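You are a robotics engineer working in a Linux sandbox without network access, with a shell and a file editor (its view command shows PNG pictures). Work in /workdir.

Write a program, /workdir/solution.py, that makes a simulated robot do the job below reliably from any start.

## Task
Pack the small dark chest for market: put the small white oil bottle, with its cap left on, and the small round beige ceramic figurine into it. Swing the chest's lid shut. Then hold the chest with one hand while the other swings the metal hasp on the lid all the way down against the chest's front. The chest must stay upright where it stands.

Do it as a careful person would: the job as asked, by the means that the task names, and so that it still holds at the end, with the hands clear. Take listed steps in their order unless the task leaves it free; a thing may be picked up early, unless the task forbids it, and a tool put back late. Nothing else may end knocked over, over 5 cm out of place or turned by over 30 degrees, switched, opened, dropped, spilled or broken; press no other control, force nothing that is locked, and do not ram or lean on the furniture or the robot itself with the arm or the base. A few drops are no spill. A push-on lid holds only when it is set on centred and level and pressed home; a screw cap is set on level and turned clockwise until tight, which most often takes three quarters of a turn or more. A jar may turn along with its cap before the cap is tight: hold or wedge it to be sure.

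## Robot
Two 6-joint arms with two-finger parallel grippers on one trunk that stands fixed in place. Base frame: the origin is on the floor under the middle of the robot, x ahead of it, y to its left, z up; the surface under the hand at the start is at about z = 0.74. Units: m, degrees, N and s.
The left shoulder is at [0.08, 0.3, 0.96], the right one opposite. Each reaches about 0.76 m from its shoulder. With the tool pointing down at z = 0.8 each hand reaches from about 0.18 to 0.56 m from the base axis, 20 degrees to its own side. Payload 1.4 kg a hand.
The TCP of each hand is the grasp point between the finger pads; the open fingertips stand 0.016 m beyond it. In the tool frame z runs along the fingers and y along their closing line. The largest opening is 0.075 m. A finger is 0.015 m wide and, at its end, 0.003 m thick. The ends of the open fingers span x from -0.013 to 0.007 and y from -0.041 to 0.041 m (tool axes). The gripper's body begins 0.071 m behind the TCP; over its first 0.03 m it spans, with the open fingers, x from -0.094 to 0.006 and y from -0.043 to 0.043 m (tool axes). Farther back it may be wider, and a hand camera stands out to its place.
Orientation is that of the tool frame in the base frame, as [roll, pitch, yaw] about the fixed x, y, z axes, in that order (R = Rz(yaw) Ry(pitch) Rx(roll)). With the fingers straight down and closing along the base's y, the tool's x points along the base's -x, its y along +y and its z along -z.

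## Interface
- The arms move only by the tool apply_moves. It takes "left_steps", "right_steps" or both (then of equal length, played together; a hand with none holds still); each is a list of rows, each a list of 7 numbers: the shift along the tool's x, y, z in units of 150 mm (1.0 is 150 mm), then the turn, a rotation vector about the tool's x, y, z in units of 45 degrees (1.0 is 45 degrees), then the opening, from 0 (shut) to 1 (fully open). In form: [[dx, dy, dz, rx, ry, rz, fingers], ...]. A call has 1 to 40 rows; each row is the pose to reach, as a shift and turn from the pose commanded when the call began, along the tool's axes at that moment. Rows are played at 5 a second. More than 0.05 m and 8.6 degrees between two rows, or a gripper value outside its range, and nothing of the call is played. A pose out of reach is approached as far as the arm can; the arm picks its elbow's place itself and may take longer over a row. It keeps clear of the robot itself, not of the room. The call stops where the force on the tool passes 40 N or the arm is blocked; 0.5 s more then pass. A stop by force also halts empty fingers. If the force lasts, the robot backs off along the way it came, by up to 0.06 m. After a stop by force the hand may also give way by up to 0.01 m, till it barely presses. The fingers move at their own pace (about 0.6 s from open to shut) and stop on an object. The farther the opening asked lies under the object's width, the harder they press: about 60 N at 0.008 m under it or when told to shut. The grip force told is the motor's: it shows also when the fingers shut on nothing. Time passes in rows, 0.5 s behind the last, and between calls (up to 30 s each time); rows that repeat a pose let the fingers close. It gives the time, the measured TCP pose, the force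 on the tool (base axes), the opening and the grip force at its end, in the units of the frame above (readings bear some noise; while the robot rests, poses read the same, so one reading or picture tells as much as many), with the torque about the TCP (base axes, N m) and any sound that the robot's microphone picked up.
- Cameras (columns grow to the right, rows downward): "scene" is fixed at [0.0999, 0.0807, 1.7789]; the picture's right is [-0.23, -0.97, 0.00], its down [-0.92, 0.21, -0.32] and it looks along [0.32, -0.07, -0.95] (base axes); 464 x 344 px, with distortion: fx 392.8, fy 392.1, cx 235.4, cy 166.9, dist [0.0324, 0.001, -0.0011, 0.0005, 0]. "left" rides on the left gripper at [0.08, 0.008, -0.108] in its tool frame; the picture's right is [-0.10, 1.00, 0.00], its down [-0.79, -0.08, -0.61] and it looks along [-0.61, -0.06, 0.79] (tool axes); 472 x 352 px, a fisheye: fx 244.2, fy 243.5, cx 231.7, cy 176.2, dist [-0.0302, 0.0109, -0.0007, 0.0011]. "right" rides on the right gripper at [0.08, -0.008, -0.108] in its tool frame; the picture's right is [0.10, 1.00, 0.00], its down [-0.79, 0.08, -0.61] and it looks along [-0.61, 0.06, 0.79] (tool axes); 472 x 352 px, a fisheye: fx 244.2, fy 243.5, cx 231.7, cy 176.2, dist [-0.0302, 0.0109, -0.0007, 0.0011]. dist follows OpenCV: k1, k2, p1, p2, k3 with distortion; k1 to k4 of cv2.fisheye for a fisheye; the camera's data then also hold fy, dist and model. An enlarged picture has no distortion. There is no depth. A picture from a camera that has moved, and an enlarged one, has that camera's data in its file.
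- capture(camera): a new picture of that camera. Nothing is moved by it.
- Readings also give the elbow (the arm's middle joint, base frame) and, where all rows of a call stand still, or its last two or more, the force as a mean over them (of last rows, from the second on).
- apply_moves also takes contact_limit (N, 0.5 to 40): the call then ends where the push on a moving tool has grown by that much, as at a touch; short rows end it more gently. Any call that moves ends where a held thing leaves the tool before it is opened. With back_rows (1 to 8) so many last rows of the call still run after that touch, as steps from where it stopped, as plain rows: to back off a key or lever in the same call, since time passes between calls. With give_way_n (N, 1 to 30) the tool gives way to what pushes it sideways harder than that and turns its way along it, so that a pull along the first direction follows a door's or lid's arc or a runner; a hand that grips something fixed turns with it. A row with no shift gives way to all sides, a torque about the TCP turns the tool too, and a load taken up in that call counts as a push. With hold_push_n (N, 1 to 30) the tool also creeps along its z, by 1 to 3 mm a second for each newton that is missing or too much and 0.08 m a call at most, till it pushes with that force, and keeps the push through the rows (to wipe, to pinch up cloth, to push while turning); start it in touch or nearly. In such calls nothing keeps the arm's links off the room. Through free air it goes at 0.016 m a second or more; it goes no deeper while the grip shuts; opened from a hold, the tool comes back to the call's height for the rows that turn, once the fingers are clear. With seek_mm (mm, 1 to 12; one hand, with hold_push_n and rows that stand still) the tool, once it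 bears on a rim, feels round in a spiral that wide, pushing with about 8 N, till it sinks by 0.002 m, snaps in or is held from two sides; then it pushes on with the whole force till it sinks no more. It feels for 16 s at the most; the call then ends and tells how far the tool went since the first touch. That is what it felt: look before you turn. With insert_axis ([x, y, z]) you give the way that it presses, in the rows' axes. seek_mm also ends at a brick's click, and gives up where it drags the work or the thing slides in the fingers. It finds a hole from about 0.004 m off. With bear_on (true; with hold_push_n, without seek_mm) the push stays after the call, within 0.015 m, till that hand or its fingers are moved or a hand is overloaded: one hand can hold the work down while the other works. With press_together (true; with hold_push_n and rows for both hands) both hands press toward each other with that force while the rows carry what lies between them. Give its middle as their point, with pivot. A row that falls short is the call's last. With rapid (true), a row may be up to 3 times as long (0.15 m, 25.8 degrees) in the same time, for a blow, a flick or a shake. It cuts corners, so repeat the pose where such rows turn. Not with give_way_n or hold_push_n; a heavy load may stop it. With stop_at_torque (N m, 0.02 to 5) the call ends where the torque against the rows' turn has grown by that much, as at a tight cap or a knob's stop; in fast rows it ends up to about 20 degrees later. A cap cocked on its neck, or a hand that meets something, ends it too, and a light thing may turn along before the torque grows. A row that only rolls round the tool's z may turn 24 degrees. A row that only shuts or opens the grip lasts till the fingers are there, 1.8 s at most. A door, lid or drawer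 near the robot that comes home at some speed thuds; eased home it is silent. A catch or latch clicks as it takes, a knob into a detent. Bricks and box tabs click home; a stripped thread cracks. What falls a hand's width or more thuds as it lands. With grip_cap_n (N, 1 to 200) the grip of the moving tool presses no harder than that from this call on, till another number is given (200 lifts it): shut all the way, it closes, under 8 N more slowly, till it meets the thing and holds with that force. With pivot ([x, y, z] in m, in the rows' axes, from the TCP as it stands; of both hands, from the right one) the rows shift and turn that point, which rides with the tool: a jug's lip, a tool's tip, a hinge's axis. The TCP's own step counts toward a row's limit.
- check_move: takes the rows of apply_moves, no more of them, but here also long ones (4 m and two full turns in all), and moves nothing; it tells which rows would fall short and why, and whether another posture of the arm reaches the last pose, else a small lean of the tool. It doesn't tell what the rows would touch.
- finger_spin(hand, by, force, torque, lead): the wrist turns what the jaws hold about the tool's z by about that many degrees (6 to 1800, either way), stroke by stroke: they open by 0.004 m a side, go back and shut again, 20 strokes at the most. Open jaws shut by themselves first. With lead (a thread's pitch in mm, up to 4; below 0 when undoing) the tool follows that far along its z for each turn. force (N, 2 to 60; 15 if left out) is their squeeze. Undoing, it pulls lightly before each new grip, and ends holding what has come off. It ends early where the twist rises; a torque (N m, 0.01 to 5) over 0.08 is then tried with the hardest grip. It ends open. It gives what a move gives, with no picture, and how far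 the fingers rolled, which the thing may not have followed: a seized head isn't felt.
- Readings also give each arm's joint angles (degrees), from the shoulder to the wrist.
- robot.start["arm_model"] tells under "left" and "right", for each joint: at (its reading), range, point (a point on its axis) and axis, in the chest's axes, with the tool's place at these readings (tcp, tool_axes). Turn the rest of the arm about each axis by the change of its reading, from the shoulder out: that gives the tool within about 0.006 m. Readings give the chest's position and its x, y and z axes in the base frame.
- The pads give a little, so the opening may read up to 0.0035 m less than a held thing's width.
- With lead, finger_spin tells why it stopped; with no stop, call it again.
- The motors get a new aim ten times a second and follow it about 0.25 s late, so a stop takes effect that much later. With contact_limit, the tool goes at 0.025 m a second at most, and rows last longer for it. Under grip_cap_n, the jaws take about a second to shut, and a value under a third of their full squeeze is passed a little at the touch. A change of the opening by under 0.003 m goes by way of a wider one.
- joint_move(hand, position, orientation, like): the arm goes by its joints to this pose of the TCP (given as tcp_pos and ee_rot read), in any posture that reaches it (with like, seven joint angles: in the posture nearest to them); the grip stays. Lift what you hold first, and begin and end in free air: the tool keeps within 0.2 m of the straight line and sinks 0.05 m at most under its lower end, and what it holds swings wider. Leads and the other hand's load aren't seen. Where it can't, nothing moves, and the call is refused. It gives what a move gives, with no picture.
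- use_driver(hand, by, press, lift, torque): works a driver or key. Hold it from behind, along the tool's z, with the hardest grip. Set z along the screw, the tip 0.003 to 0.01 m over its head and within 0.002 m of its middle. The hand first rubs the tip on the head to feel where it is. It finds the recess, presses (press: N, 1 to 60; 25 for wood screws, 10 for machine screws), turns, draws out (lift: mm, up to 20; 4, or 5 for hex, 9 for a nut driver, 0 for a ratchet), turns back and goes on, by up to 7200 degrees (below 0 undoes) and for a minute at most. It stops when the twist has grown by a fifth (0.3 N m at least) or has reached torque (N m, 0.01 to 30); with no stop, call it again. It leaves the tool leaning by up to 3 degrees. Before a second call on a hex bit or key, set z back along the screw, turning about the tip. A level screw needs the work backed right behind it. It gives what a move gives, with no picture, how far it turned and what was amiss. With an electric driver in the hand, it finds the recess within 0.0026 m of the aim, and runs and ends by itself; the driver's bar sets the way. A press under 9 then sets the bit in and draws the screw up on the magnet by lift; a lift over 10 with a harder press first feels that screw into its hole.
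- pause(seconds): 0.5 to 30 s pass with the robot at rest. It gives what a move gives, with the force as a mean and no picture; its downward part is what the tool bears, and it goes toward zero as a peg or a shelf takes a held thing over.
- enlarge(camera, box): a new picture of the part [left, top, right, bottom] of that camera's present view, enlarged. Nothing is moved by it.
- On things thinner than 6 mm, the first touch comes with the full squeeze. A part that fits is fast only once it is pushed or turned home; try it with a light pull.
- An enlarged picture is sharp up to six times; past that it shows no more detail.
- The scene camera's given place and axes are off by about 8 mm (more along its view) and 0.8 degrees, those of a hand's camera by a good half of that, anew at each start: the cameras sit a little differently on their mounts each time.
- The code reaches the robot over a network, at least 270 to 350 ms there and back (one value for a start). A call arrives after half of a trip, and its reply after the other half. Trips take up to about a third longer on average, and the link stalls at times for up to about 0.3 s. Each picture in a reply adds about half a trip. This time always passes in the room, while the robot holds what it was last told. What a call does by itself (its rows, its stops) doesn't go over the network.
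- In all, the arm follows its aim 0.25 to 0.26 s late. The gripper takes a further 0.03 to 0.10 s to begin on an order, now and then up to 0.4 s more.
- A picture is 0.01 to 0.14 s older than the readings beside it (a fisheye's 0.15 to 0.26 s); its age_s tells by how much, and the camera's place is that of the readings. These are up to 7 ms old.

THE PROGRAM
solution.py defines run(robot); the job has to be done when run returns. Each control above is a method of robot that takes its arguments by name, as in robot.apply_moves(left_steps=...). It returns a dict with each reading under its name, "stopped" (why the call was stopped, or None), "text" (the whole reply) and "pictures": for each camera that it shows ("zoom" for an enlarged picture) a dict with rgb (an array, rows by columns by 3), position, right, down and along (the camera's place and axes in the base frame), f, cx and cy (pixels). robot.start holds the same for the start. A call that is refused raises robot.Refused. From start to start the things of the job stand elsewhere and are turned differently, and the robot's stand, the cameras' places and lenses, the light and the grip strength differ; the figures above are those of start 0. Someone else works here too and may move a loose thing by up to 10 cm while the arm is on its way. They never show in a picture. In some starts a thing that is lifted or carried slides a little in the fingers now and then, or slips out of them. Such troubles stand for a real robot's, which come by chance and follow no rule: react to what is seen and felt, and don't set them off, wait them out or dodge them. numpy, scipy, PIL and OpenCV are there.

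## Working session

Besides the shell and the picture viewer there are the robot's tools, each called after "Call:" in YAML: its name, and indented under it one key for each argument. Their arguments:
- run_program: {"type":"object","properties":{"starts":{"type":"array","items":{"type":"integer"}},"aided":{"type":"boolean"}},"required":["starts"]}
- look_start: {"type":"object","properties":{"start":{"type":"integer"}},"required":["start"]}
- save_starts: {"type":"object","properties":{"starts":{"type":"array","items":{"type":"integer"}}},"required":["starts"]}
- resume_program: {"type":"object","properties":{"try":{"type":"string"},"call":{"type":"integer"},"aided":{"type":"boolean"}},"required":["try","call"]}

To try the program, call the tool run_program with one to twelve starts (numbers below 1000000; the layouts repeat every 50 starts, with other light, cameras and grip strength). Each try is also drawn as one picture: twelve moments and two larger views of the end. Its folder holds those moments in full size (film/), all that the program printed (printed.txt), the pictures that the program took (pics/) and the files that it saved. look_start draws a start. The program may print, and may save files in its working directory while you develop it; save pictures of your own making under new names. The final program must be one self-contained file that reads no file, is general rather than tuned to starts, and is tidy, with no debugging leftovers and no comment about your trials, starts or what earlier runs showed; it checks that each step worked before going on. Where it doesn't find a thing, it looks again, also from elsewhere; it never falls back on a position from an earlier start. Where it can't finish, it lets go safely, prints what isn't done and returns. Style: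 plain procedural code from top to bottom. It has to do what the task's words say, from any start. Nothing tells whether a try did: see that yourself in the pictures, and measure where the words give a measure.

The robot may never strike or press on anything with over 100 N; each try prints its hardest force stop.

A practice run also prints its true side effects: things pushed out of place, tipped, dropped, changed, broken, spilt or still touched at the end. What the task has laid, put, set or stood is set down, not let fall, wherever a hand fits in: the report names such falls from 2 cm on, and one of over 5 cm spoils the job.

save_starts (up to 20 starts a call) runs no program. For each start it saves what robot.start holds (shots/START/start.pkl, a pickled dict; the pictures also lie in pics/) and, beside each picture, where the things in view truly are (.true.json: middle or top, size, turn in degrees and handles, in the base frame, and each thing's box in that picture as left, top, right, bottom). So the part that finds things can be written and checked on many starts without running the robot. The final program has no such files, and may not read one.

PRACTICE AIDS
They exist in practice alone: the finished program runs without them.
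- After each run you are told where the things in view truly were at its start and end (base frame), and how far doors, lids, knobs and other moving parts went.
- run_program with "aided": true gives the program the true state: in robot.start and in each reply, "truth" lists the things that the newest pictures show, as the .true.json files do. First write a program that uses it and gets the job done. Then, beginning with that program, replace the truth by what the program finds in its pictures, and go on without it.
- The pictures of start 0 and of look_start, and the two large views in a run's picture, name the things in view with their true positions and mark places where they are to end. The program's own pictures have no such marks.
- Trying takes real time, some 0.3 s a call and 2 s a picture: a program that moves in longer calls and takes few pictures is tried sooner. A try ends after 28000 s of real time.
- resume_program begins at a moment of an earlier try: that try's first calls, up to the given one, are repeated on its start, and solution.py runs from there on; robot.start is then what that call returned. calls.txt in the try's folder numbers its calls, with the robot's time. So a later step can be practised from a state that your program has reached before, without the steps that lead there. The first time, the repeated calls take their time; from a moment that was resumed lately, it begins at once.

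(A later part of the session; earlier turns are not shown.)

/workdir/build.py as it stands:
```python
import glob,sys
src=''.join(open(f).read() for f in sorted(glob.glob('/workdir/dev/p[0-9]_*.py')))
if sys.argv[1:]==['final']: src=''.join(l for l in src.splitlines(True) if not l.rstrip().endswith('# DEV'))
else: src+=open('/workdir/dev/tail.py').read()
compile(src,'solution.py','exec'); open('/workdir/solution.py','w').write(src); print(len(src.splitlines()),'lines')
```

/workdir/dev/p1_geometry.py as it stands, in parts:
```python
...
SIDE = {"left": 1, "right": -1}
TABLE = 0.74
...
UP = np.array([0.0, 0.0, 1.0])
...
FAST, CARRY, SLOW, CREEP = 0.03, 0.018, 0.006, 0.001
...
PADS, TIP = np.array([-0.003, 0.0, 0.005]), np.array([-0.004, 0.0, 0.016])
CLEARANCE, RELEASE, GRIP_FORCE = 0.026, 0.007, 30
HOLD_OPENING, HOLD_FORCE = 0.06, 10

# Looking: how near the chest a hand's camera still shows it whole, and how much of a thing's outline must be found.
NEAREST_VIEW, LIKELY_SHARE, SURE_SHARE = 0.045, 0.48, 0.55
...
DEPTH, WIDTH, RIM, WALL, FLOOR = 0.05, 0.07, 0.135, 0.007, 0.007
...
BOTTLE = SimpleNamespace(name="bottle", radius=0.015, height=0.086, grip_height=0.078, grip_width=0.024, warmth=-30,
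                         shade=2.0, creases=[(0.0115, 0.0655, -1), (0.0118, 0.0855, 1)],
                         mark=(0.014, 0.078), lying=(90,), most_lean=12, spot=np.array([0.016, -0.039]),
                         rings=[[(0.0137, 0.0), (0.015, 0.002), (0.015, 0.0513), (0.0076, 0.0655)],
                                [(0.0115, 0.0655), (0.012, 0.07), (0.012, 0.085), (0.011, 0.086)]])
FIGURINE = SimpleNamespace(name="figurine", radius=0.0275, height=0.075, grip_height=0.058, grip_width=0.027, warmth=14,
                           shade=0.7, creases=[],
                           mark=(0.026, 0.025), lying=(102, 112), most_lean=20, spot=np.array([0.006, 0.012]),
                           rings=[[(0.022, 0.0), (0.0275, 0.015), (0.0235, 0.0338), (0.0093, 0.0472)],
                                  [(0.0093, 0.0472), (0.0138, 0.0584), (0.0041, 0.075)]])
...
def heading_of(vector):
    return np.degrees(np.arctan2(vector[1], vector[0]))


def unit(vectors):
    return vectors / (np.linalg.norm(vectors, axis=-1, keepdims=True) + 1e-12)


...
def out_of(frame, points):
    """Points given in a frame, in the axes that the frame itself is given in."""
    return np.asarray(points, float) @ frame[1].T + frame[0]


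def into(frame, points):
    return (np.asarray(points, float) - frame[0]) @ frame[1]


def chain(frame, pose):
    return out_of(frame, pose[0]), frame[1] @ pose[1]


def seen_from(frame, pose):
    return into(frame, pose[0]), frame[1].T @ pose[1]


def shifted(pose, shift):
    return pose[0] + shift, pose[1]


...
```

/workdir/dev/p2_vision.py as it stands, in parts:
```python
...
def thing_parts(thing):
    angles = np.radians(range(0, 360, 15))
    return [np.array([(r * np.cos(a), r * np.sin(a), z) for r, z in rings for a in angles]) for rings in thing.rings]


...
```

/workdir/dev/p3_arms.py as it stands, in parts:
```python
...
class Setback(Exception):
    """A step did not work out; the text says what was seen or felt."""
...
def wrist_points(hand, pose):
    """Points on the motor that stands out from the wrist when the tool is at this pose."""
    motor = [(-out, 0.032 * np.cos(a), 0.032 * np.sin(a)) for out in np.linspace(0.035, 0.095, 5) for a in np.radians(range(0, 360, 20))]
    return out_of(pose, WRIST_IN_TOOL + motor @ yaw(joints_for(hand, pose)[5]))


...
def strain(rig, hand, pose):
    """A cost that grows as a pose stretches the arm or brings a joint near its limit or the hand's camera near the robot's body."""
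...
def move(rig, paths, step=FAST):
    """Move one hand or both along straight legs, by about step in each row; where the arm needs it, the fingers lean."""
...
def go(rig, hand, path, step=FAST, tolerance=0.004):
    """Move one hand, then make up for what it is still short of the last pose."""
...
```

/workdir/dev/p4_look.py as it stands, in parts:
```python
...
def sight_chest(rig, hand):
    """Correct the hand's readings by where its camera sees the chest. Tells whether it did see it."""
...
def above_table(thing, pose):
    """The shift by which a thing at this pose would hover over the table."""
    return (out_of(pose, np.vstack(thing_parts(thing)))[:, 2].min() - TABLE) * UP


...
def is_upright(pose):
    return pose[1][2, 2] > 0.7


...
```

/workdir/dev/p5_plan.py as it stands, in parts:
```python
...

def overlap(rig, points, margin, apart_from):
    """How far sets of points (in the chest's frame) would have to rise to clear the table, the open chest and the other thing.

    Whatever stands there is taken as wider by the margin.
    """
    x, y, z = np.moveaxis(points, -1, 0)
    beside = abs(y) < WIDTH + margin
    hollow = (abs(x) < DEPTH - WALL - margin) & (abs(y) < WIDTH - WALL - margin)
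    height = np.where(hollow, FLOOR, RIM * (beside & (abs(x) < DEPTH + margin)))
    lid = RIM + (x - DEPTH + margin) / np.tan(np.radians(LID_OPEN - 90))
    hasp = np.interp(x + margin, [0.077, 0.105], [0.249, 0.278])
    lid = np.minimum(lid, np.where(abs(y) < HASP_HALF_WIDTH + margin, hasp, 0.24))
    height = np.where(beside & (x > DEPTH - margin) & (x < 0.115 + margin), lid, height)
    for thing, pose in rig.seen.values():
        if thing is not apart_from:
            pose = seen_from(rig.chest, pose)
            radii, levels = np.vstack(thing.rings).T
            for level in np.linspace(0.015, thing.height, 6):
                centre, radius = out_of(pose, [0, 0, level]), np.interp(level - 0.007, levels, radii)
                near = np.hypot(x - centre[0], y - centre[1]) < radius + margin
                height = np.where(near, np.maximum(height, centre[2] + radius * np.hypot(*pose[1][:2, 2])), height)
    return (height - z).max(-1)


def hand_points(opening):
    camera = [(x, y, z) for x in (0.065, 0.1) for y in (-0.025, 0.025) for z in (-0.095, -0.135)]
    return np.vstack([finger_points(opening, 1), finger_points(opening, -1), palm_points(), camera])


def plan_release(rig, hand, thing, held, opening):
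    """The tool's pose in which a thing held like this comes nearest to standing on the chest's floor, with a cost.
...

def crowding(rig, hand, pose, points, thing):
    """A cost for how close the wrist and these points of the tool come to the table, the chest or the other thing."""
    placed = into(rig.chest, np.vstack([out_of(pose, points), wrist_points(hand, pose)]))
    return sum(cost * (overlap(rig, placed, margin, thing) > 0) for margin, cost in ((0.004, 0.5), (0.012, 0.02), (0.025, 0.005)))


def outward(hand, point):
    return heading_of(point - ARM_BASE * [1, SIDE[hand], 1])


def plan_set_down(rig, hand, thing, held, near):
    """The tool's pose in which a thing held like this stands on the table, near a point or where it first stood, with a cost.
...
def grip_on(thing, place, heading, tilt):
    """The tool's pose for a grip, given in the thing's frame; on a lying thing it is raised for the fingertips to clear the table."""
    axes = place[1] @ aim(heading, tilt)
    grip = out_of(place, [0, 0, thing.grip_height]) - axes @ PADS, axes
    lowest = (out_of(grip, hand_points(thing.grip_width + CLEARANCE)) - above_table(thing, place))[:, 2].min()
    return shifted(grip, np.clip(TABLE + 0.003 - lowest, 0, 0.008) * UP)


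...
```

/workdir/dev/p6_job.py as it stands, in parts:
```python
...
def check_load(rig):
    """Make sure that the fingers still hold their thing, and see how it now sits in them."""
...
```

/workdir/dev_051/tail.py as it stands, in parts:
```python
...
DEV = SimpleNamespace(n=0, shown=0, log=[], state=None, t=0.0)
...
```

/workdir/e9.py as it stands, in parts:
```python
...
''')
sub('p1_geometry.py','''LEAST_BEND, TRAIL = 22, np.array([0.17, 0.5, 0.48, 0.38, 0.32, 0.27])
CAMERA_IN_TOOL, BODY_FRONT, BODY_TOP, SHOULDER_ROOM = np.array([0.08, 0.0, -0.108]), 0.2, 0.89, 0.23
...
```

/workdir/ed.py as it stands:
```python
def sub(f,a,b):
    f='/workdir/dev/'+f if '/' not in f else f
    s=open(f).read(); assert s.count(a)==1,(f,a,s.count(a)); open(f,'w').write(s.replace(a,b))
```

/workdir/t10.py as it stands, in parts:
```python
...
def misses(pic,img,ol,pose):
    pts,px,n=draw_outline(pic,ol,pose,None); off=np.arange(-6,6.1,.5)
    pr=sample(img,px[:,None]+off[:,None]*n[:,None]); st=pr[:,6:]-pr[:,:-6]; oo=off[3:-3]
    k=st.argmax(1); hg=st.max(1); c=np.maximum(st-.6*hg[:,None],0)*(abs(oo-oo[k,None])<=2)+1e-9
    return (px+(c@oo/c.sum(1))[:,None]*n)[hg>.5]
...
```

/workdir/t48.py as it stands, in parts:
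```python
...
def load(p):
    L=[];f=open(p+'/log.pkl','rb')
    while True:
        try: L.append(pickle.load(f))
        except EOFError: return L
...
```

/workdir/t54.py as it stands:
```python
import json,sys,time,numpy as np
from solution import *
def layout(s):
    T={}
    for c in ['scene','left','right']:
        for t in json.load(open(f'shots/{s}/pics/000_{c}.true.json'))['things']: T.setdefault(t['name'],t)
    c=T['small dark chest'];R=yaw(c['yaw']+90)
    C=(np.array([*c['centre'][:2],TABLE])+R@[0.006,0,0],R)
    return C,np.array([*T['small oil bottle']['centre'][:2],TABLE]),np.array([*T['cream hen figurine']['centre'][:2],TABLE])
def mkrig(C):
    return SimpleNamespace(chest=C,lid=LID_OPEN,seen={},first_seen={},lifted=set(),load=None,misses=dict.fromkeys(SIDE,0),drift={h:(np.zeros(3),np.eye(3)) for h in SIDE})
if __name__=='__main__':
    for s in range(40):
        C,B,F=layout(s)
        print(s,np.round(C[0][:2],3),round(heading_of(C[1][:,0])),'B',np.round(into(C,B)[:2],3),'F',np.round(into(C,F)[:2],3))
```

```bash
cd /workdir; cat > t58.py <<'E'
from t54 import *
import pickle
bad=pickle.load(open('bad.pkl','rb'))
C,B,F=layout(6); Q=np.array([0.597,0.035,TABLE]); bad.insert(0,(6,'figurine',Q,into(C,Q)))
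def hit(P,m):
    x,y,z=P.T
    box=(abs(x)<DEPTH+m)&(abs(y)<WIDTH+m)&(z<RIM+m)
    lid=(abs(y)<WIDTH+m)&(x>DEPTH-m)&(x<0.115+m)&(z>RIM-m)&(z<0.28)
    return (box|lid|(z<0)).any()
for s,name,Q,q in bad:
    C,B,F=layout(s); rig=mkrig(C); thing=FIGURINE if name=='figurine' else BOTTLE
    points=hand_points(thing.grip_width+CLEARANCE); place=(Q,np.eye(3)); out=[]
    for h in SIDE:
        for t in range(25,96,5):
            for sw in range(-100,101,5):
                g=grip_on(thing,place,outward(h,Q)+sw,t); c=strain(rig,h,g)
                if c<0.5:
                    P=into(C,np.vstack([out_of(g,points),wrist_points(h,g)]))
                    side=np.array([0,np.sign(q[1]),0])
                    back=-unit(C[1].T@g[1][:,2]*[1,1,0])
                    if not any(hit(P+back*d,0.004) for d in (0,0.015,0.03)): out.append((round(float(c),3),h,t,sw))
    out.sort()
    print(s,name,np.round(q[:2]*1000),len(out),out[:3],'tilts',sorted({o[2] for o in out}),flush=True)
E
time python3 t58.py; cat > t59.py <<'E'
from t54 import *
import time
for s in (6,13):
  C,B,F=layout(s); rig=mkrig(C)
  for thing,P,h in ((FIGURINE,F,'left'),(BOTTLE,B,'right')):
    place=(P,np.eye(3)); rig.first_seen[thing.name]=P
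    for t in range(25,76,5):
        held=seen_from(grip_on(thing,place,0,t),place)
        t0=time.time(); c,rel=plan_release(rig,h,thing,held,thing.grip_width); t1=time.time()
        c2,_=plan_set_down(rig,h,thing,held,P)
        p=chain(rel,held); print(s,thing.name,t,'cost %.3f'%c,'fall %.3f'%(above_table(thing,p)[2]-FLOOR),'lean %.0f'%np.degrees(np.arccos(p[1][2,2])),'%.2fs'%(t1-t0),'setdown %.3f %.2fs'%(c2,time.time()-t1))
E
python3 t59.py
```

```text
6 figurine [119. 109.] 10 [(0.0, 'left', 70, -45), (0.001, 'left', 65, -55), (0.001, 'left', 65, -50)] tilts [60, 65, 70]
5 figurine [86. 85.] 14 [(0.0, 'left', 65, -50), (0.0, 'left', 70, -45), (0.001, 'left', 60, -55)] tilts [55, 60, 65, 70]
5 figurine [87. 71.] 0 [] tilts []
5 figurine [89. 76.] 3 [(0.003, 'left', 70, -60), (0.011, 'left', 70, -65), (0.018, 'left', 65, -65)] tilts [65, 70]
6 figurine [116.  98.] 4 [(0.001, 'left', 70, -55), (0.003, 'left', 70, -60), (0.016, 'left', 70, -65)] tilts [65, 70]
6 figurine [101.  95.] 3 [(0.003, 'left', 70, -60), (0.006, 'left', 70, -65), (0.1, 'left', 70, -70)] tilts [70]
6 figurine [115. 107.] 8 [(0.001, 'left', 65, -55), (0.001, 'left', 70, -55), (0.001, 'left', 70, -50)] tilts [60, 65, 70]
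6 figurine [ 70. 101.] 9 [(0.001, 'left', 60, -60), (0.001, 'left', 70, -55), (0.002, 'left', 65, -65)] tilts [55, 60, 65, 70]
6 bottle [ 70. -81.] 19 [(0.0, 'right', 65, 30), (0.0, 'right', 65, 35), (0.0, 'right', 65, 40)] tilts [65, 70, 75, 80]
6 bottle [ 77. -83.] 40 [(0.0, 'right', 60, 25), (0.0, 'right', 60, 30), (0.0, 'right', 60, 35)] tilts [60, 65, 70, 75, 80]
6 bottle [ 75. -55.] 0 [] tilts []
9 bottle [ 86. -66.] 13 [(0.002, 'right', 65, 65), (0.003, 'right', 70, 60), (0.003, 'right', 75, 55)] tilts [65, 70, 75, 80]
17 bottle [ 86. -61.] 4 [(0.008, 'right', 80, 60), (0.011, 'right', 75, 65), (0.012, 'right', 70, 65)] tilts [70, 75, 80]
36 figurine [143.  72.] 17 [(0.001, 'left', 60, -70), (0.001, 'left', 65, -60), (0.001, 'left', 70, -50)] tilts [55, 60, 65, 70]
36 figurine [121.  82.] 28 [(0.001, 'left', 55, -70), (0.001, 'left', 60, -70), (0.001, 'left', 60, -65)] tilts [50, 55, 60, 65, 70]
36 figurine [86. 79.] 12 [(0.002, 'left', 60, -70), (0.002, 'left', 65, -65), (0.003, 'left', 65, -70)] tilts [60, 65, 70]
36 figurine [121.  58.] 6 [(0.005, 'left', 70, -65), (0.006, 'left', 65, -75), (0.006, 'left', 70, -70)] tilts [65, 70]
36 figurine [136.  61.] 8 [(0.003, 'left', 65, -70), (0.003, 'left', 70, -60), (0.005, 'left', 65, -75)] tilts [65, 70]
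6 figurine 25 cost 0.019 fall 0.013 lean 4 0.48s setdown 3.800 0.10s
6 figurine 30 cost 0.016 fall 0.011 lean 0 0.52s setdown 0.015 0.05s
6 figurine 35 cost 0.017 fall 0.011 lean 4 0.50s setdown 0.002 0.02s
6 figurine 40 cost 0.017 fall 0.012 lean 4 0.54s setdown 0.000 0.02s
6 figurine 45 cost 0.019 fall 0.011 lean 8 0.50s setdown 0.000 0.02s
6 figurine 50 cost 0.021 fall 0.008 lean 12 0.47s setdown 0.000 0.02s
6 figurine 55 cost 0.030 fall 0.017 lean 12 0.54s setdown 0.000 0.03s
6 figurine 60 cost 0.038 fall 0.025 lean 12 0.58s setdown 0.000 0.03s
6 figurine 65 cost 0.045 fall 0.032 lean 12 0.70s setdown 0.000 0.03s
6 figurine 70 cost 0.043 fall 0.030 lean 12 0.57s setdown 0.000 0.02s
6 figurine 75 cost 0.050 fall 0.037 lean 12 0.61s setdown 0.008 0.09s
6 bottle 25 cost 0.009 fall -0.000 lean 4 0.35s setdown 0.011 0.13s
6 bottle 30 cost 0.012 fall 0.002 lean 4 0.36s setdown 0.011 0.12s
6 bottle 35 cost 0.016 fall 0.000 lean 8 0.36s setdown 0.005 0.05s
6 bottle 40 cost 0.025 fall 0.009 lean 8 0.38s setdown 0.000 0.02s
6 bottle 45 cost 0.030 fall 0.015 lean 8 0.39s setdown 0.001 0.02s
6 bottle 50 cost 0.036 fall 0.021 lean 8 0.37s setdown 0.001 0.02s
6 bottle 55 cost 0.040 fall 0.033 lean 4 0.37s setdown 0.002 0.02s
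6 bottle 60 cost 0.045 fall 0.038 lean 4 0.37s setdown 0.003 0.02s
6 bottle 65 cost 0.048 fall 0.041 lean 4 0.35s setdown 0.003 0.02s
6 bottle 70 cost 0.051 fall 0.044 lean 4 0.40s setdown 0.004 0.02s
6 bottle 75 cost 0.055 fall 0.048 lean 4 0.37s setdown 0.005 0.02s
13 figurine 25 cost 0.022 fall 0.013 lean 4 0.24s setdown 0.001 0.02s
13 figurine 30 cost 0.018 fall 0.011 lean 0 0.27s setdown 0.002 0.02s
13 figurine 35 cost 0.018 fall 0.011 lean 4 0.32s setdown 0.002 0.02s
13 figurine 40 cost 0.017 fall 0.012 lean 4 0.37s setdown 0.003 0.02s
13 figurine 45 cost 0.019 fall 0.011 lean 8 0.39s setdown 0.003 0.02s
13 figurine 50 cost 0.021 fall 0.008 lean 12 0.40s setdown 0.003 0.02s
13 figurine 55 cost 0.030 fall 0.017 lean 12 0.41s setdown 0.004 0.02s
13 figurine 60 cost 0.038 fall 0.025 lean 12 0.41s setdown 0.004 0.02s
13 figurine 65 cost 0.045 fall 0.032 lean 12 0.54s setdown 0.006 0.02s
13 figurine 70 cost 0.043 fall 0.030 lean 12 0.52s setdown 0.009 0.03s
13 figurine 75 cost 0.050 fall 0.037 lean 12 0.63s setdown 0.015 0.06s
13 bottle 25 cost 0.073 fall 0.034 lean 12 0.17s setdown 0.000 0.02s
13 bottle 30 cost 0.053 fall 0.035 lean 8 0.18s setdown 0.000 0.01s
13 bottle 35 cost 0.041 fall 0.013 lean 8 0.14s setdown 0.000 0.01s
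13 bottle 40 cost 0.033 fall 0.017 lean 8 0.22s setdown 0.000 0.02s
13 bottle 45 cost 0.028 fall 0.019 lean 4 0.34s setdown 0.000 0.02s
13 bottle 50 cost 0.027 fall 0.020 lean 0 0.28s setdown 0.000 0.02s
13 bottle 55 cost 0.030 fall 0.025 lean 0 0.39s setdown 0.000 0.04s
13 bottle 60 cost 0.033 fall 0.025 lean 4 0.43s setdown 0.000 0.01s
13 bottle 65 cost 0.037 fall 0.029 lean 4 0.31s setdown 0.000 0.02s
13 bottle 70 cost 0.041 fall 0.034 lean 4 0.48s setdown 0.001 0.02s
13 bottle 75 cost 0.046 fall 0.039 lean 4 0.60s setdown 0.003 0.03s
real	1m20.627s
user	1m19.220s
sys	0m0.105s
```

```bash
cd /workdir; cp -r dev dev_052; cat ed.py; grep -n "def pick_up" -A48 dev/p6_job.py; grep -n "def pack" -A20 dev/p6_job.py; grep -n "def plan_grip" -A28 dev/p5_plan.py
```

```text
def sub(f,a,b):
    f='/workdir/dev/'+f if '/' not in f else f
    s=open(f).read(); assert s.count(a)==1,(f,a,s.count(a)); open(f,'w').write(s.replace(a,b))
15:def pick_up(rig, thing, place):
16-    """Come down on the thing in stages, sighting it anew at each, then grip it and lift it a little."""
17-    hand, grip = plan_grip(rig, thing, place, SIDE)
18-    rig.opening[hand] = thing.grip_width + CLEARANCE
19-    rig.misses[hand] += 1
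20-    move(rig, {hand: route(rig, hand, within_reach(rig, hand, shifted(grip, 0.1 * UP)), 0.2)})
21-    sight_chest(rig, hand)
22-    mark = out_of(place, thing.mark[1] * UP)
23-    guesses = [pose for pose in resting_poses(thing, lambda height: [*mark[:2], TABLE + height]) if apart(pose, place)[1] < 35]
24-    guesses = [shifted(pose, height * UP) for height in (0, -0.025, 0.025) for pose in guesses]
25-    place = sight_thing(rig, hand, thing, guesses, 0.045, 0.008, (2, 2, 8))
26-    if place is None:
27-        raise Setback(f"the {thing.name} is no longer where it was seen")
28-    hover = above_table(thing, place)
29-    rig.drift[hand] = shifted(rig.drift[hand], -hover)
30-    place = at_rest(thing, shifted(place, -hover))
31-    rig.seen[thing.name] = thing, place
32-    _, grip = plan_grip(rig, thing, place, [hand])
33-    for height in (0.035, 0.0):
34-        go(rig, hand, [shifted(grip, height * UP)], CARRY)
35-        seen = sight_thing(rig, hand, thing, [place], 0.015, 0.006, 2)
36-        if seen is None:
37-            raise Setback(f"the {thing.name} is no longer where it was seen")
38-        grip, place = shifted(grip, out_of(seen, [0, 0, thing.grip_height]) - out_of(place, [0, 0, thing.grip_height])), seen
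39-    go(rig, hand, [grip], SLOW, 0.002)
40-    held = seen_from(true_pose(rig, hand), place)
41-    width = set_fingers(rig, hand, 0.0, grip_cap_n=GRIP_FORCE)
42-    note('gripped', width, held[0] * 1000, held[1][:, 2])  # DEV
43-    if abs(width - thing.grip_width) > 0.009:
44-        set_fingers(rig, hand, thing.grip_width + CLEARANCE)
45-        raise Setback(f"the fingers closed to {1000 * width:.0f} mm, which does not fit the {thing.name}")
46-    rig.load = SimpleNamespace(hand=hand, thing=thing, pose=shifted(held, [0, -out_of(held, [0, 0, thing.grip_height])[1], 0]))
47-    rig.lifted.add(thing.name)
48-    move(rig, {hand: [shifted(grip, 0.03 * UP)]}, SLOW)
49-    check_load(rig)
50-    rig.misses = dict.fromkeys(SIDE, 0)
51-
52-
53-def check_load(rig):
54-    """Make sure that the fingers still hold their thing, and see how it now sits in them."""
55-    load = rig.load
56-    if rig.reading[load.hand + "_opening"] < 0.004:
57-        rig.load = None
58-        raise Setback(f"the {load.thing.name} has slipped out of the fingers")
59-    tool = true_pose(rig, load.hand)
60-    seen = sight_thing(rig, load.hand, load.thing, [chain(tool, load.pose)], 0.008, 0.006, 2.5)
61-    if seen is not None:
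62-        note('held', (seen_from(tool, seen)[0] - load.pose[0]) * 1000, seen_from(tool, seen)[1][:, 2], rig.reading[load.hand + "_opening"])  # DEV
63-        load.pose = seen_from(tool, seen)
117:def pack(rig, thing):
118-    """Go on until the thing is seen in the chest; one that has fallen over is stood up first."""
119-    for _ in range(5):
120-        if rig.load is None:
121-            find_chest(rig)
122-            place = find_thing(rig, thing)
123-            if is_inside(rig, thing, place):
124-                return
125-            pick_up(rig, thing, place)
126-        if is_upright(rig.seen[thing.name][1]):
127-            put_in(rig)
128-        else:
129-            set_down(rig)
130-    raise Setback(f"the {thing.name} is not in the chest")
131-
132-
133-def choose_roles(rig):
134-    plan = min((plan_closing(rig, *hands) for hands in (("right", "left"), ("left", "right"))), key=lambda plan: plan.cost)
135-    note('roles', plan.front, plan.costs)  # DEV
136-    return plan
137-
104:def plan_grip(rig, thing, place, hands):
105-    """The hand and the pose with which the thing is best picked up: to go into the chest if it stands, else to be stood up.
106-
107-    A hand that keeps missing it gives way to the other.
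108-    """
109-    points = hand_points(thing.grip_width + CLEARANCE)
110-    middle, hover = out_of(place, [0, 0, thing.height / 2]), above_table(thing, place)
111-    options = []
112-    for hand, tilt in product(hands, range(25, 56, 5) if is_upright(place) else (62, 70, 78, 86, 100, 115, 130, -50, -60, -70, -85)):
113-        if is_upright(place):
114-            later, _ = plan_release(rig, hand, thing, seen_from(grip_on(thing, place, 0, tilt), place), thing.grip_width)
115-            headings = [(outward(hand, middle) + swing, 0.00005 * abs(swing)) for swing in range(-75, 76, 15)]
116-        else:
117-            later, _ = plan_set_down(rig, hand, thing, seen_from(grip_on(thing, place, 180 * (tilt < 0), tilt), place), middle)
118-            headings = [(180 * (tilt < 0) + lean, 0.001 * abs(lean)) for lean in range(-24, 25, 8)]
119-        for heading, cost in headings:
120-            grip = grip_on(thing, place, heading, tilt)
121-            cost += later + strain(rig, hand, grip) + crowding(rig, hand, shifted(grip, -hover), points, thing)
122-            if cost < 0.5:
123-                options.append((cost + 0.005 * rig.misses[hand] ** 3, hand, grip))
124-    if not options:
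125-        raise Setback(f"no hand can get at the {thing.name}")
126-    cost, hand, grip = min(options, key=lambda option: option[0])  # DEV
127-    note('plan grip', thing.name, hand, cost, joints_for(hand, grip), heading_of(grip[1][:, 2]), np.degrees(np.arccos(-grip[1][2, 2])))  # DEV
128-    return min(options, key=lambda option: option[0])[1:]
129-
130-
131-def easiest(rig, hand, path_for, headings, tilts):
132-    """Of the paths for these headings (towards the other arm) and tilts, the easiest for the arm; earlier ones are preferred."""
```

```bash
cd /workdir; cat > e10.py <<'E'
from ed import sub
sub('p5_plan.py','''def overlap(rig, points, margin, apart_from):''','''def overlap(rig, points, margin, apart_from, under_lid=False):''')
sub('p5_plan.py','''    Whatever stands there is taken as wider by the margin.
''','''    Whatever stands there is taken as wider by the margin. The room under the lid's overhang counts as free only if asked for.
''')
sub('p5_plan.py','''    height = np.where(beside & (x > DEPTH - margin) & (x < 0.115 + margin), lid, height)
''','''    height = np.where(beside & (x > DEPTH - margin) & (x < 0.115 + margin) & ~(under_lid & (z < RIM - margin)), lid, height)
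''')
sub('p5_plan.py','''def crowding(rig, hand, pose, points, thing):''','''def crowding(rig, hand, pose, points, thing, under_lid=False):''')
sub('p5_plan.py','''    return sum(cost * (overlap(rig, placed, margin, thing) > 0) for margin, cost in ((0.004, 0.5), (0.012, 0.02), (0.025, 0.005)))
''','''    costs = {0.004: 0.5, 0.012: 0.02, 0.025: 0.005}
    return sum(cost * (overlap(rig, placed, margin, thing, under_lid) > 0) for margin, cost in costs.items())
''')
sub('p5_plan.py','''def plan_grip(rig, thing, place, hands):
    """The hand and the pose with which the thing is best picked up: to go into the chest if it stands, else to be stood up.

    A hand that keeps missing it gives way to the other.
    """
    points = hand_points(thing.grip_width + CLEARANCE)
    middle, hover = out_of(place, [0, 0, thing.height / 2]), above_table(thing, place)
    options = []
''','''def grips_from_above(rig, thing, place, hands):
    """Grips as (cost, hand, pose, way out): for the thing to go into the chest if it stands, else to be stood up."""
    points = hand_points(thing.grip_width + CLEARANCE)
    middle, hover = out_of(place, [0, 0, thing.height / 2]), above_table(thing, place)
    options = []
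''')
sub('p5_plan.py','''            if cost < 0.5:
                options.append((cost + 0.005 * rig.misses[hand] ** 3, hand, grip))
    if not options:
        raise Setback(f"no hand can get at the {thing.name}")
    cost, hand, grip = min(options, key=lambda option: option[0])  # DEV
''','''            if cost < 0.5:
                options.append((cost, hand, grip, UP))
    return options


def grips_from_side(rig, thing, place, hands):
    """Flat grips as (cost, hand, pose, way out), to draw a standing thing out from beside or under the open lid."""
    options = []
    for hand, tilt, swing in product(hands, (55, 60, 65, 70), range(-85, 86, 5)):
        grip = grip_on(thing, place, outward(hand, place[0]) + swing, tilt)
        way_out, body = -grip[1][:, 2], into(grip, out_of(place, np.vstack(thing_parts(thing))[::2]))
        cost = 0.001 * tilt + strain(rig, hand, grip) + strain(rig, hand, shifted(grip, DRAW_OUT * way_out))
        for back in (0.0, 0.015, 0.04, 0.07, DRAW_OUT):
            points = np.vstack([hand_points(thing.grip_width + CLEARANCE), body[:len(body) * (back > 0)]])
            cost += crowding(rig, hand, shifted(grip, back * way_out), points, thing, under_lid=back < DRAW_OUT) if cost < 0.5 else 0
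        if cost < 0.5:
            options.append((cost, hand, grip, way_out))
    return options


def plan_grip(rig, thing, place, hands):
    """The hand, the pose and the way out with which the thing is best picked up. A hand that keeps missing gives way to the other."""
    options = grips_from_above(rig, thing, place, hands)
    if not options and is_upright(place):
        options = grips_from_side(rig, thing, place, hands)
    if not options:
        raise Setback(f"no hand can get at the {thing.name}")
    cost, hand, grip, _ = min(options, key=lambda option: option[0] + 0.005 * rig.misses[option[1]] ** 3)  # DEV
''')
sub('p5_plan.py','''    return min(options, key=lambda option: option[0])[1:]
''','''    return min(options, key=lambda option: option[0] + 0.005 * rig.misses[option[1]] ** 3)[1:]
''')
sub('p1_geometry.py','''HOLD_OPENING, HOLD_FORCE = 0.06, 10
''','''HOLD_OPENING, HOLD_FORCE = 0.06, 10
DRAW_OUT = 0.1  # How far from its grip a hand begins to close in on a thing, and how far it draws one out from under the lid.
''')
sub('p6_job.py','''    """Come down on the thing in stages, sighting it anew at each, then grip it and lift it a little."""
    hand, grip = plan_grip(rig, thing, place, SIDE)
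''','''    """Close in on the thing in stages, sighting it anew at each, then grip it and lift it a little."""
    hand, grip, way_out = plan_grip(rig, thing, place, SIDE)
''')
sub('p6_job.py','''shifted(grip, 0.1 * UP)), 0.2)})
    sight_chest(rig, hand)
    mark''','''shifted(grip, DRAW_OUT * way_out)), 0.2)})
    sight_chest(rig, hand)
    mark''')
sub('p6_job.py','''    _, grip = plan_grip(rig, thing, place, [hand])
    for height in (0.035, 0.0):
        go(rig, hand, [shifted(grip, height * UP)], CARRY)
''','''    _, grip, way_out = plan_grip(rig, thing, place, [hand])
    from_above = way_out is UP
    for distance in (0.035, 0.0) if from_above else (0.08, 0.04, 0.0):
        go(rig, hand, [shifted(grip, distance * way_out)], CARRY)
''')
sub('p6_job.py','''    rig.load = SimpleNamespace(hand=hand, thing=thing, pose=shifted(held, [0, -out_of(held, [0, 0, thing.grip_height])[1], 0]))
    rig.lifted.add(thing.name)
    move(rig, {hand: [shifted(grip, 0.03 * UP)]}, SLOW)
    check_load(rig)
''','''    rig.load = SimpleNamespace(hand=hand, thing=thing, pose=shifted(held, [0, -out_of(held, [0, 0, thing.grip_height])[1], 0]),
                               fits_chest=from_above and is_upright(place))
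    rig.lifted.add(thing.name)
    lift = (0.03 if from_above else DRAW_OUT) * way_out
    move(rig, {hand: [shifted(grip, lift)]}, SLOW)
    rig.seen[thing.name] = thing, shifted(rig.seen[thing.name][1], lift * [1, 1, 0])
    check_load(rig)
''')
sub('p6_job.py','''one that has fallen over is stood up first."""''','''one that has fallen over or stands by the lid is first stood on free table."""''')
sub('p6_job.py','''        if is_upright(rig.seen[thing.name][1]):
''','''        if rig.load.fits_chest:
''')
E
python3 e10.py && python3 build.py && cat > t60.py <<'E'
from t54 import *
import pickle,time
bad=pickle.load(open('bad.pkl','rb'))
C,B,F=layout(6); Q=np.array([0.597,0.035,TABLE]); bad.insert(0,(6,'figurine',Q,into(C,Q)))
for s,name,Q,q in bad:
    C,B,F=layout(s); rig=mkrig(C); thing=FIGURINE if name=='figurine' else BOTTLE; place=(Q,np.eye(3)); t0=time.time()
    o=sorted(grips_from_side(rig,thing,place,SIDE),key=lambda o:o[0])
    if not o: print(s,name,np.round(q[:2]*1000),'none'); continue
    c,h,g,w=o[0]; Q2=Q+DRAW_OUT*w*[1,1,0]; t1=time.time()-t0
    rig.first_seen[name]=F if name=='figurine' else B
    held=seen_from(g,place); c2,rel=plan_set_down(rig,h,thing,held,Q2+thing.height/2*UP); Q3=chain(rel,held)[0]
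    print(s,name,np.round(q[:2]*1000),len(o),'%.3f'%c,h,'tilt %.0f'%np.degrees(np.arccos(w[2])),'head %.0f'%heading_of(C[1].T@-w),'raise %.4f'%(out_of(g,PADS)[2]-TABLE-thing.grip_height),'%.1fs'%t1,'set %.3f'%c2,np.round(into(C,Q3)*1000),'head %.0f'%heading_of(C[1].T@rel[1][:,2]),'then',len(grips_from_above(rig,thing,(np.array([*Q3[:2],TABLE]),np.eye(3)),[h])),flush=True)
E
time python3 t60.py
```

```text
1495 lines
6 figurine [119. 109.] 8 0.085 left tilt 70 head -39 raise 0.0076 2.4s set 0.001 [ 47. 168.   0.] head 9 then 38
5 figurine [86. 85.] 10 0.117 left tilt 60 head -72 raise 0.0000 3.2s set 0.000 [ 60. 168.   0.] head -10 then 54
5 figurine [87. 71.] none
5 figurine [89. 76.] 1 0.135 left tilt 70 head -78 raise 0.0076 2.7s set 0.000 [ 70. 168.   0.] head -10 then 50
6 figurine [116.  98.] 2 0.110 left tilt 70 head -40 raise 0.0076 2.5s set 0.001 [ 44. 159.   0.] head 8 then 41
6 figurine [101.  95.] 3 0.110 left tilt 70 head -40 raise 0.0076 2.6s set 0.002 [ 29. 156.   0.] head -7 then 43
6 figurine [115. 107.] 5 0.085 left tilt 70 head -39 raise 0.0076 2.5s set 0.001 [ 42. 166.   0.] head 9 then 39
6 figurine [ 70. 101.] 5 0.105 left tilt 65 head -49 raise 0.0000 2.6s set 0.001 [ 10. 169.   0.] head 11 then 52
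6 bottle [ 70. -81.] 8 0.096 right tilt 65 head 113 raise -0.0000 2.8s set 0.003 [ 106. -164.    0.] head 109 then 69
6 bottle [ 77. -83.] 19 0.091 right tilt 60 head 112 raise -0.0000 3.2s set 0.003 [ 110. -163.    0.] head 109 then 69
6 bottle [ 75. -55.] none
9 bottle [ 86. -66.] 3 0.129 right tilt 65 head 101 raise -0.0000 2.6s set 0.000 [ 103. -155.    0.] head 26 then 63
17 bottle [ 86. -61.] none
36 figurine [143.  72.] 9 0.091 left tilt 70 head -79 raise 0.0076 2.4s set 0.003 [125. 164.   0.] head -53 then 55
36 figurine [121.  82.] 17 0.076 left tilt 65 head -78 raise 0.0000 2.7s set 0.003 [103. 171.   0.] head -52 then 56
36 figurine [86. 79.] 3 0.150 left tilt 70 head -80 raise 0.0076 2.7s set 0.004 [ 70. 172.   0.] head -53 then 57
36 figurine [121.  58.] 1 0.147 left tilt 70 head -86 raise 0.0076 2.7s set 0.003 [115. 152.   0.] head -54 then 50
36 figurine [136.  61.] 3 0.111 left tilt 70 head -80 raise 0.0076 2.6s set 0.003 [120. 153.   0.] head -54 then 50
real	1m26.417s
user	1m22.592s
sys	0m2.870s
```

```bash
cd /workdir; python3 build.py; grep -n "grips_from_side\|DRAW_OUT\|fits_chest" solution.py | cut -c1-170
```

```text
1495 lines
40:DRAW_OUT = 0.1  # How far from its grip a hand begins to close in on a thing, and how far it draws one out from under the lid.
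1059:def grips_from_side(rig, thing, place, hands):
1065:        cost = 0.001 * tilt + strain(rig, hand, grip) + strain(rig, hand, shifted(grip, DRAW_OUT * way_out))
1066:        for back in (0.0, 0.015, 0.04, 0.07, DRAW_OUT):
1068:            cost += crowding(rig, hand, shifted(grip, back * way_out), points, thing, under_lid=back < DRAW_OUT) if cost < 0.5 else 0
1078:        options = grips_from_side(rig, thing, place, hands)
1166:    move(rig, {hand: route(rig, hand, within_reach(rig, hand, shifted(grip, DRAW_OUT * way_out)), 0.2)})
1194:                               fits_chest=from_above and is_upright(place))
1196:    lift = (0.03 if from_above else DRAW_OUT) * way_out
1276:        if rig.load.fits_chest:
```

Call:
run_program:
  starts: [256]
  aided: true

```text
start 256: the program ran to its end; ended at 396 s after 157 calls; force stops 0; side effects: none; picture: runs/053_start256/film.png
truly, at the start (base frame, m): cream hen figurine middle [0.628, 0.117, 0.777], turned -89.0 degrees; small dark chest middle [0.431, 0.038, 0.807], turned -132.0 degrees; small oil bottle middle [0.384, -0.086, 0.781], turned -135.0 degrees; chest lid middle [0.493, -0.019, 0.922], turned to 100.0 degrees (shut 0.0, open 100.0); chest hasp middle [0.509, -0.034, 1.0], turned to 120.0 degrees (shut 0.0, open 120.0); marker pen middle [0.453, -0.296, 0.749], turned -127.0 degrees; lid middle [0.384, -0.086, 0.818], turned -135.0 degrees; opened carton front flap middle [0.569, -0.545, 0.985], turned to -0.0 degrees (shut 0.0, open 150.0); opened carton left flap middle [0.636, -0.521, 0.989], turned to -0.0 degrees (shut 0.0, open 150.0); opened fondant carton middle [0.643, -0.612, 0.863], turned -132.0 degrees; blue liner sheet middle [0.643, -0.612, 0.973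]; top wax paper sheet middle [0.227, -0.641, 0.741]; middle wax paper sheet middle [0.225, -0.642, 0.741]; bottom wax paper sheet middle [0.223, -0.643, 0.74]; opened carton right flap middle [0.6, -0.66, 0.989], turned to -0.0 degrees (shut 0.0, open 150.0)
truly, at the end (base frame, m): small dark chest middle [0.433, 0.042, 0.807], turned -132.0 degrees; chest lid middle [0.437, 0.038, 0.896], turned to -0.0 degrees (shut 0.0, open 100.0); chest hasp middle [0.396, 0.075, 0.854], turned to -0.0 degrees (shut 0.0, open 120.0); top wax paper sheet middle [0.227, -0.641, 0.741]; middle wax paper sheet middle [0.225, -0.642, 0.741]; bottom wax paper sheet middle [0.223, -0.643, 0.74]; yellow-ended wooden block middle [0.21, -0.807, 0.797], turned -180.0 degrees; opened carton front flap middle [0.569, -0.545, 0.985], turned to -0.0 degrees (shut 0.0, open 150.0); kitchen scale middle [-0.067, -0.548, 0.749], turned -135.0 degrees; plain wooden block middle [0.202, -0.82, 0.759], turned 178.0 degrees; marker pen middle [0.453, -0.296, 0.749], turned -127.0 degrees; opened carton right flap middle [0.6, -0.66, 0.989], turned to -0.0 degrees (shut 0.0, open 150.0); opened carton left flap middle [0.636, -0.521, 0.989], turned to -0.0 degrees (shut 0.0, open 150.0); blue liner sheet middle [0.643, -0.612, 0.973]
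truly, parts that move: chest lid turns from 0 (shut) to 100 (open) degrees: 100 at the start, -0 to 100 on the way, -0 at the end; chest hasp turns from 0 (shut) to 120 (open) degrees: 120 at the start, -0 to 120 on the way, -0 at the end; opened carton front flap turns from 0 (shut) to 150 (open) degrees: -0 at the start, -0 to -0 on the way, -0 at the end; opened carton left flap turns from 0 (shut) to 150 (open) degrees: -0 at the start, -0 to -0 on the way, -0 at the end; opened carton right flap turns from 0 (shut) to 150 (open) degrees: -0 at the start, -0 to -0 on the way, -0 at the end
packing the figurine: the figurine is no longer where it was seen
Done.
```

```bash
cd /workdir; awk '$1>=50 && $1<=100' runs/053_start256/notes.txt | cut -c1-170
```

```text
50 t112       TRUTH bottle [0.4 -26.5 50.0] tilt 9
51 t113       TRUTH bottle [-0.3 -25.8 50.0] tilt 10
53 t116       TRUTH bottle [-0.3 -25.8 50.0] tilt 9
53 t116 go right [1.1 1.2 2.4] 0.389 2
54 t116 sight chest right [0.986 0.116 0.080] [0.140 0.106 -0.060] 0.61 74.4
54 t116 letgo bottle
55 t119       TRUTH chest [436.5 33.0 740.0] yaw -42.0 tilt 0 bottle [-0.6 -32.9 48.0] tilt 0 fig [86.1 190.6 37.0] tilt 0
57 t122 sight chest right [-0.347 1.000 -0.283] [-0.178 1.084 -0.139] 0.703 129
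59 t130 lids ((100 0.951 237) (90 0.721 180) (80 0.703 177) (70 0.712 160) (0 0.626 115))
59 t130 scene chest [433.1 22.1 739.3] -42.4 0.951 237 100
60 t130 sight bottle scene ([407.4 -0.4 747.4] [0.049 -0.030 0.998]) 0.834 52.5 inside
60 t130 ===== packing the figurine
61 t130 lids ((100 0.947 237) (90 0.724 181) (80 0.701 172) (70 0.706 158) (0 0.646 118))
61 t130 scene chest [433.0 22.1 740.0] -42.4 0.947 237 100
63 t130 sight figurine scene ([627.2 106.1 737.4] [-0.008 -0.003 1.000]) 0.95 64.6 
63 t130 plan grip figurine left 0.0176 [-18.9 56.1 56.0 27.9 -0.0 0.0] -18.9 40
65 t153 sight chest left [-2.0 -3.0 -0.4] [-0.1 2.3 -1.9] 0.788 34.7
66 t153 sight figurine left ([626.3 110.4 742.3] [0.027 -0.035 0.999]) 0.897 79.8 
66 t153 plan grip figurine left 0.0175 [-18.6 56.1 55.8 28.1 -0.0 0.0] -18.6 40
67 t163       TRUTH fig [8.5 209.5 37.0] tilt 0
69 t166 go left [0.253 0.619 0.186] 0.317 2
70 t166 sight figurine left ([642.5 94.4 744.5] [-0.001 0.009 1.000]) 0.116 11.2 
70 t166 !!!!! packing the figurine the figurine is no longer where it was seen
74 t176 lids ((100 0.946 234) (90 0.721 181) (80 0.703 173) (70 0.71 164) (0 0.631 114))
74 t176 scene chest [433.0 22.1 740.2] -42.4 0.946 234 100
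76 t176 sight figurine scene ([583.1 171.6 736.1] [-0.005 -0.002 1.000]) 0.935 65.5 
76 t176 plan grip figurine left 0.0172 [-13.8 49.4 64.3 36.4 0.0 -0.0] -13.8 30
78 t195 sight chest left [-1.4 -0.9 5.4] [0.595 0.025 0.224] 0.747 68
79 t195 sight figurine left ([580.9 178.4 744.5] [0.022 -0.037 0.999]) 0.892 75.9 
79 t195 plan grip figurine left 0.0172 [-13.3 48.9 64.9 36.2 0.0 -0.0] -13.3 30
80 t206 go left [-0.196 0.142 -0.260] 0.501 0
81 t206 sight figurine left ([580.9 178.2 742.0] [0.035 -0.041 0.999]) 0.768 74.5 
82 t208 go left [-0.917 0.159 0.222] 0.224 0
83 t208 sight figurine left ([580.4 176.8 742.5] [0.057 -0.049 0.997]) 0.794 77 
84 t210 go left [-1.594 -0.021 -0.485] 0.231 0
85 t214       TRUTH fig [8.6 211.0 38.0] tilt 2
85 t214 gripped 0.0255 [27.5 2.4 53.6] [-0.554 -0.035 -0.832]
86 t216       TRUTH fig [2.0 206.3 55.0] tilt 3
87 t216 sight figurine left ([572.1 178.2 761.4] [0.090 -0.029 0.996]) 0.85 64.6 
87 t216 held [1.806 -1.674 -0.752] [-0.554 -0.007 -0.833] 0.0254
88 t224       TRUTH fig [0.3 12.4 207.0] tilt 2
89 t224 sight chest left [-0.5 -1.4 -2.6] [-2.2 0.1 0.3] 0.929 91
90 t226       TRUTH fig [1.9 15.2 198.0] tilt 1
90 t226 go left [-1.5 1.8 -2.9] 0.95 0
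91 t226 sight chest left [-0.257 -0.191 0.274] [0.185 0.162 0.093] 0.916 98
92 t226 sight figurine left ([444.9 33.0 902.7] [-0.017 0.013 1.000]) 0.885 66.3 
92 t226 held [0.613 -0.125 -0.905] [-0.519 -0.006 -0.855] 0.0254
92 t226 release [8.6 16.0 23.5] -43 35.2
93 t231       TRUTH fig [4.0 14.3 174.0] tilt 2
94 t232       TRUTH fig [6.8 14.2 181.0] tilt 3
94 t232 go left [-1.015 -0.754 -1.200] 0.152 1
95 t232 sight chest left [-0.331 -0.073 -1.201] [0.282 0.082 -0.059] 0.895 95.8
96 t236       TRUTH fig [4.0 14.3 135.0] tilt 3
97 t237       TRUTH fig [5.4 15.7 136.0] tilt 3
98 t238       TRUTH fig [9.0 16.2 139.0] tilt 4
98 t238 go left [1.954 -0.627 0.552] 0.358 2
99 t238 sight chest left [-0.537 -0.087 0.294] [-0.140 0.115 -0.682] 0.885 105
100 t241       TRUTH fig [3.3 15.1 95.0] tilt 3
```

```bash
cd /workdir; cat mkresume.py; cat dev/x6.py; cat dev/inject.py; grep -n "def run" -A24 dev/p6_job.py
```

```text
"python3 mkresume.py RUN CALL HALT 'code' : solution.py that goes on from the logged state after that call"
from lg import *
import base64,zlib,os
d,n,hl,code=sys.argv[1],int(sys.argv[2]),sys.argv[3],sys.argv[4]
L=load(d); st=[x for x in L if x[0]==n+1][0][4]; rd=[x[3] for x in L if x[0]<=n and 'left_tcp_pos' in x[3]][-1]
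st=dict(st,misses={'left':0,'right':0},reading={k:v for k,v in rd.items() if k not in('pictures','truth')},seen={},load=None)
start={k:v for k,v in L[0][3].items() if k!='truth'}; start['pictures']={c:dict(p,rgb=p['rgb']*0) for c,p in start['pictures'].items()}
os.system('python3 build.py')
open('solution.py','a').write('''
import base64, zlib
HALT = %r
def biased(rig, hand, err):
    plain = sight_chest
    def sight(rig, h):
        ok = plain(rig, h)
        if ok and h == hand: rig.drift[h] = shifted(rig.drift[h], -rig.chest[1] @ np.array(err) / 1000)
        return ok
    globals()['sight_chest'] = sight
def run(robot):
    robot = watched(robot)
    st, robot.start = pickle.loads(zlib.decompress(base64.b64decode(%r)))
    rig = robot.rig = SimpleNamespace(robot=robot, **st)
    try: %s
    except Halt: print('halted')
'''%(hl,base64.b64encode(zlib.compress(pickle.dumps((st,start)))),code))
def run(robot):
    D=Dev(robot); T=truth(robot.start); S=robot.start['pictures']['scene']
    C,psi=chest(robot.start)
    W=lambda X:C+rz(psi)@X
    rng=np.random.default_rng(1)
    try:
        for h in SIDE:
            s=SIDE[h]
            D.go(h,[0.22,0.52*s,0.95],aim(45*s,20))
        D.zoom('scene',C+[0.02,0,0.1],0.2,S)
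        D.zoom('scene',T['small oil bottle']['centre'],0.1,S)
        D.zoom('scene',T['cream hen figurine']['centre'],0.1,S)
        for h in SIDE:
            s=SIDE[h]
            D.go(h,[0.36,0.3*s,0.98],aim(0,35))
            for hd,t,dist,z,ro in ((60,30,.16,.22,0),(45,50,.17,.2,0),(30,30,.13,.23,0),(15,60,.14,.22,0),(0,35,.12,.22,0),(0,35,.08,.22,0),(0,35,.04,.22,0),(0,45,.10,.22,0),(0,75,.13,.25,0),(30,80,.15,.25,0),(30,45,.15,.15,0),(60,45,.15,.17,0),(60,70,.17,.22,0),(65,70,.17,.22,40),(65,70,.17,.22,-40),(60,30,.16,.22,0)):
                R=aim(psi-s*hd,t,ro); p=W(rz(-s*hd)@[-dist,0,z])
                q=ik(h,p,R)
                if q is None or q[3]<25 or q[3]>170 or abs(q[4])>85 or abs(q[5]-90)>85 or abs(q[6])>115: continue
                D.go(h,p,R,hold=2)
                D.call('capture',camera=h)
            D.go(h,[0.36,0.3*s,0.98],aim(0,35))
            for n in (['small oil bottle'] if s<0 else ['cream hen figurine']):
                O=np.array(T[n]['centre']); hd=np.degrees(np.arctan2(O[1]-.3*s,O[0]-.06))
                for t,z,b in ((35,.92,.05),(35,.88,.03),(35,.85,.01)):
                    D.go(h,np.array([O[0],O[1],z])-rz(hd)@[b,0,0],aim(hd,t),hold=2)
                    D.zoom(h,O,0.07)
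                D.go(h,np.array([O[0],O[1],.95])-rz(hd)@[b,0,0],aim(hd,40))
            D.go(h,[0.22,0.52*s,0.95],aim(45*s,20))
    finally: D.save()
import os
_play, INJ = play, dict(done=set(), rng=np.random.default_rng(int.from_bytes(os.urandom(4), 'little')))
def play(rig, commands, **options):
    load = rig.load
    if load and load.hand in commands and len(commands[load.hand]) > 10 and load.thing.name not in INJ['done']:
        INJ['done'].add(load.thing.name)
        if load.thing.name in WHICH:
            hand = load.hand; poses = commands[hand]; k = int(INJ['rng'].integers(3, len(poses) - 3))
            note('INJECT', load.thing.name, k, len(poses))
            had = rig.command[hand]; w = rig.reading[hand + '_opening']
            rows = [[*s / 0.15, *turn_of(a) / 45, 0.0 if i < k else (w + 0.012) / FULL_OPENING] for i, (s, a) in enumerate(seen_from(had, p) for p in poses[:k + 2])]
            rig.reading = rig.robot.apply_moves(**{hand + '_steps': np.array(rows + rows[-1:] * 3).tolist()})
            rig.command[hand] = poses[k + 1]; rig.load = None
            raise Setback('injected slip')
    return _play(rig, commands, **options)
258:def run(robot):
259-    robot = watched(robot)  # DEV
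260-    rig = SimpleNamespace(robot=robot, reading=robot.start, chest=None, lid=LID_OPEN, seen={}, first_seen={}, lifted=set(), load=None,
261-                          command={hand: read_pose(robot.start, hand) for hand in SIDE},
262-                          opening=dict.fromkeys(SIDE, FULL_OPENING), misses=dict.fromkeys(SIDE, 0),
263-                          drift={hand: (np.zeros(3), np.eye(3)) for hand in SIDE},
264-                          mount={camera: (np.zeros(3), np.eye(3)) for camera in (*SIDE, "scene")})
265-    robot.rig = rig  # DEV
266-    steps = [("finding the things", get_ready, ()), ("packing the bottle", pack, (BOTTLE,)), ("packing the figurine", pack, (FIGURINE,)),
267-             ("shutting the lid", shut_lid, ()), ("swinging the hasp down", swing_hasp, ())]
268-    for number, (name, step, arguments) in enumerate(steps):
269-        note('=====', name)  # DEV
270-        for attempt in range(ATTEMPTS):
271-            try:
272-                if attempt:
273-                    back_off(rig)
274-                step(rig, *arguments)
275-                break
276-            except (Setback, robot.Refused) as setback:
277-                print(f"{name}: {setback}")
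278-                note('!!!!!', name, str(setback))  # DEV
279-        else:
280-            give_up(rig)
281-            print("Not done:", ", ".join(name for name, _, _ in steps[number:]))
282-            return
```

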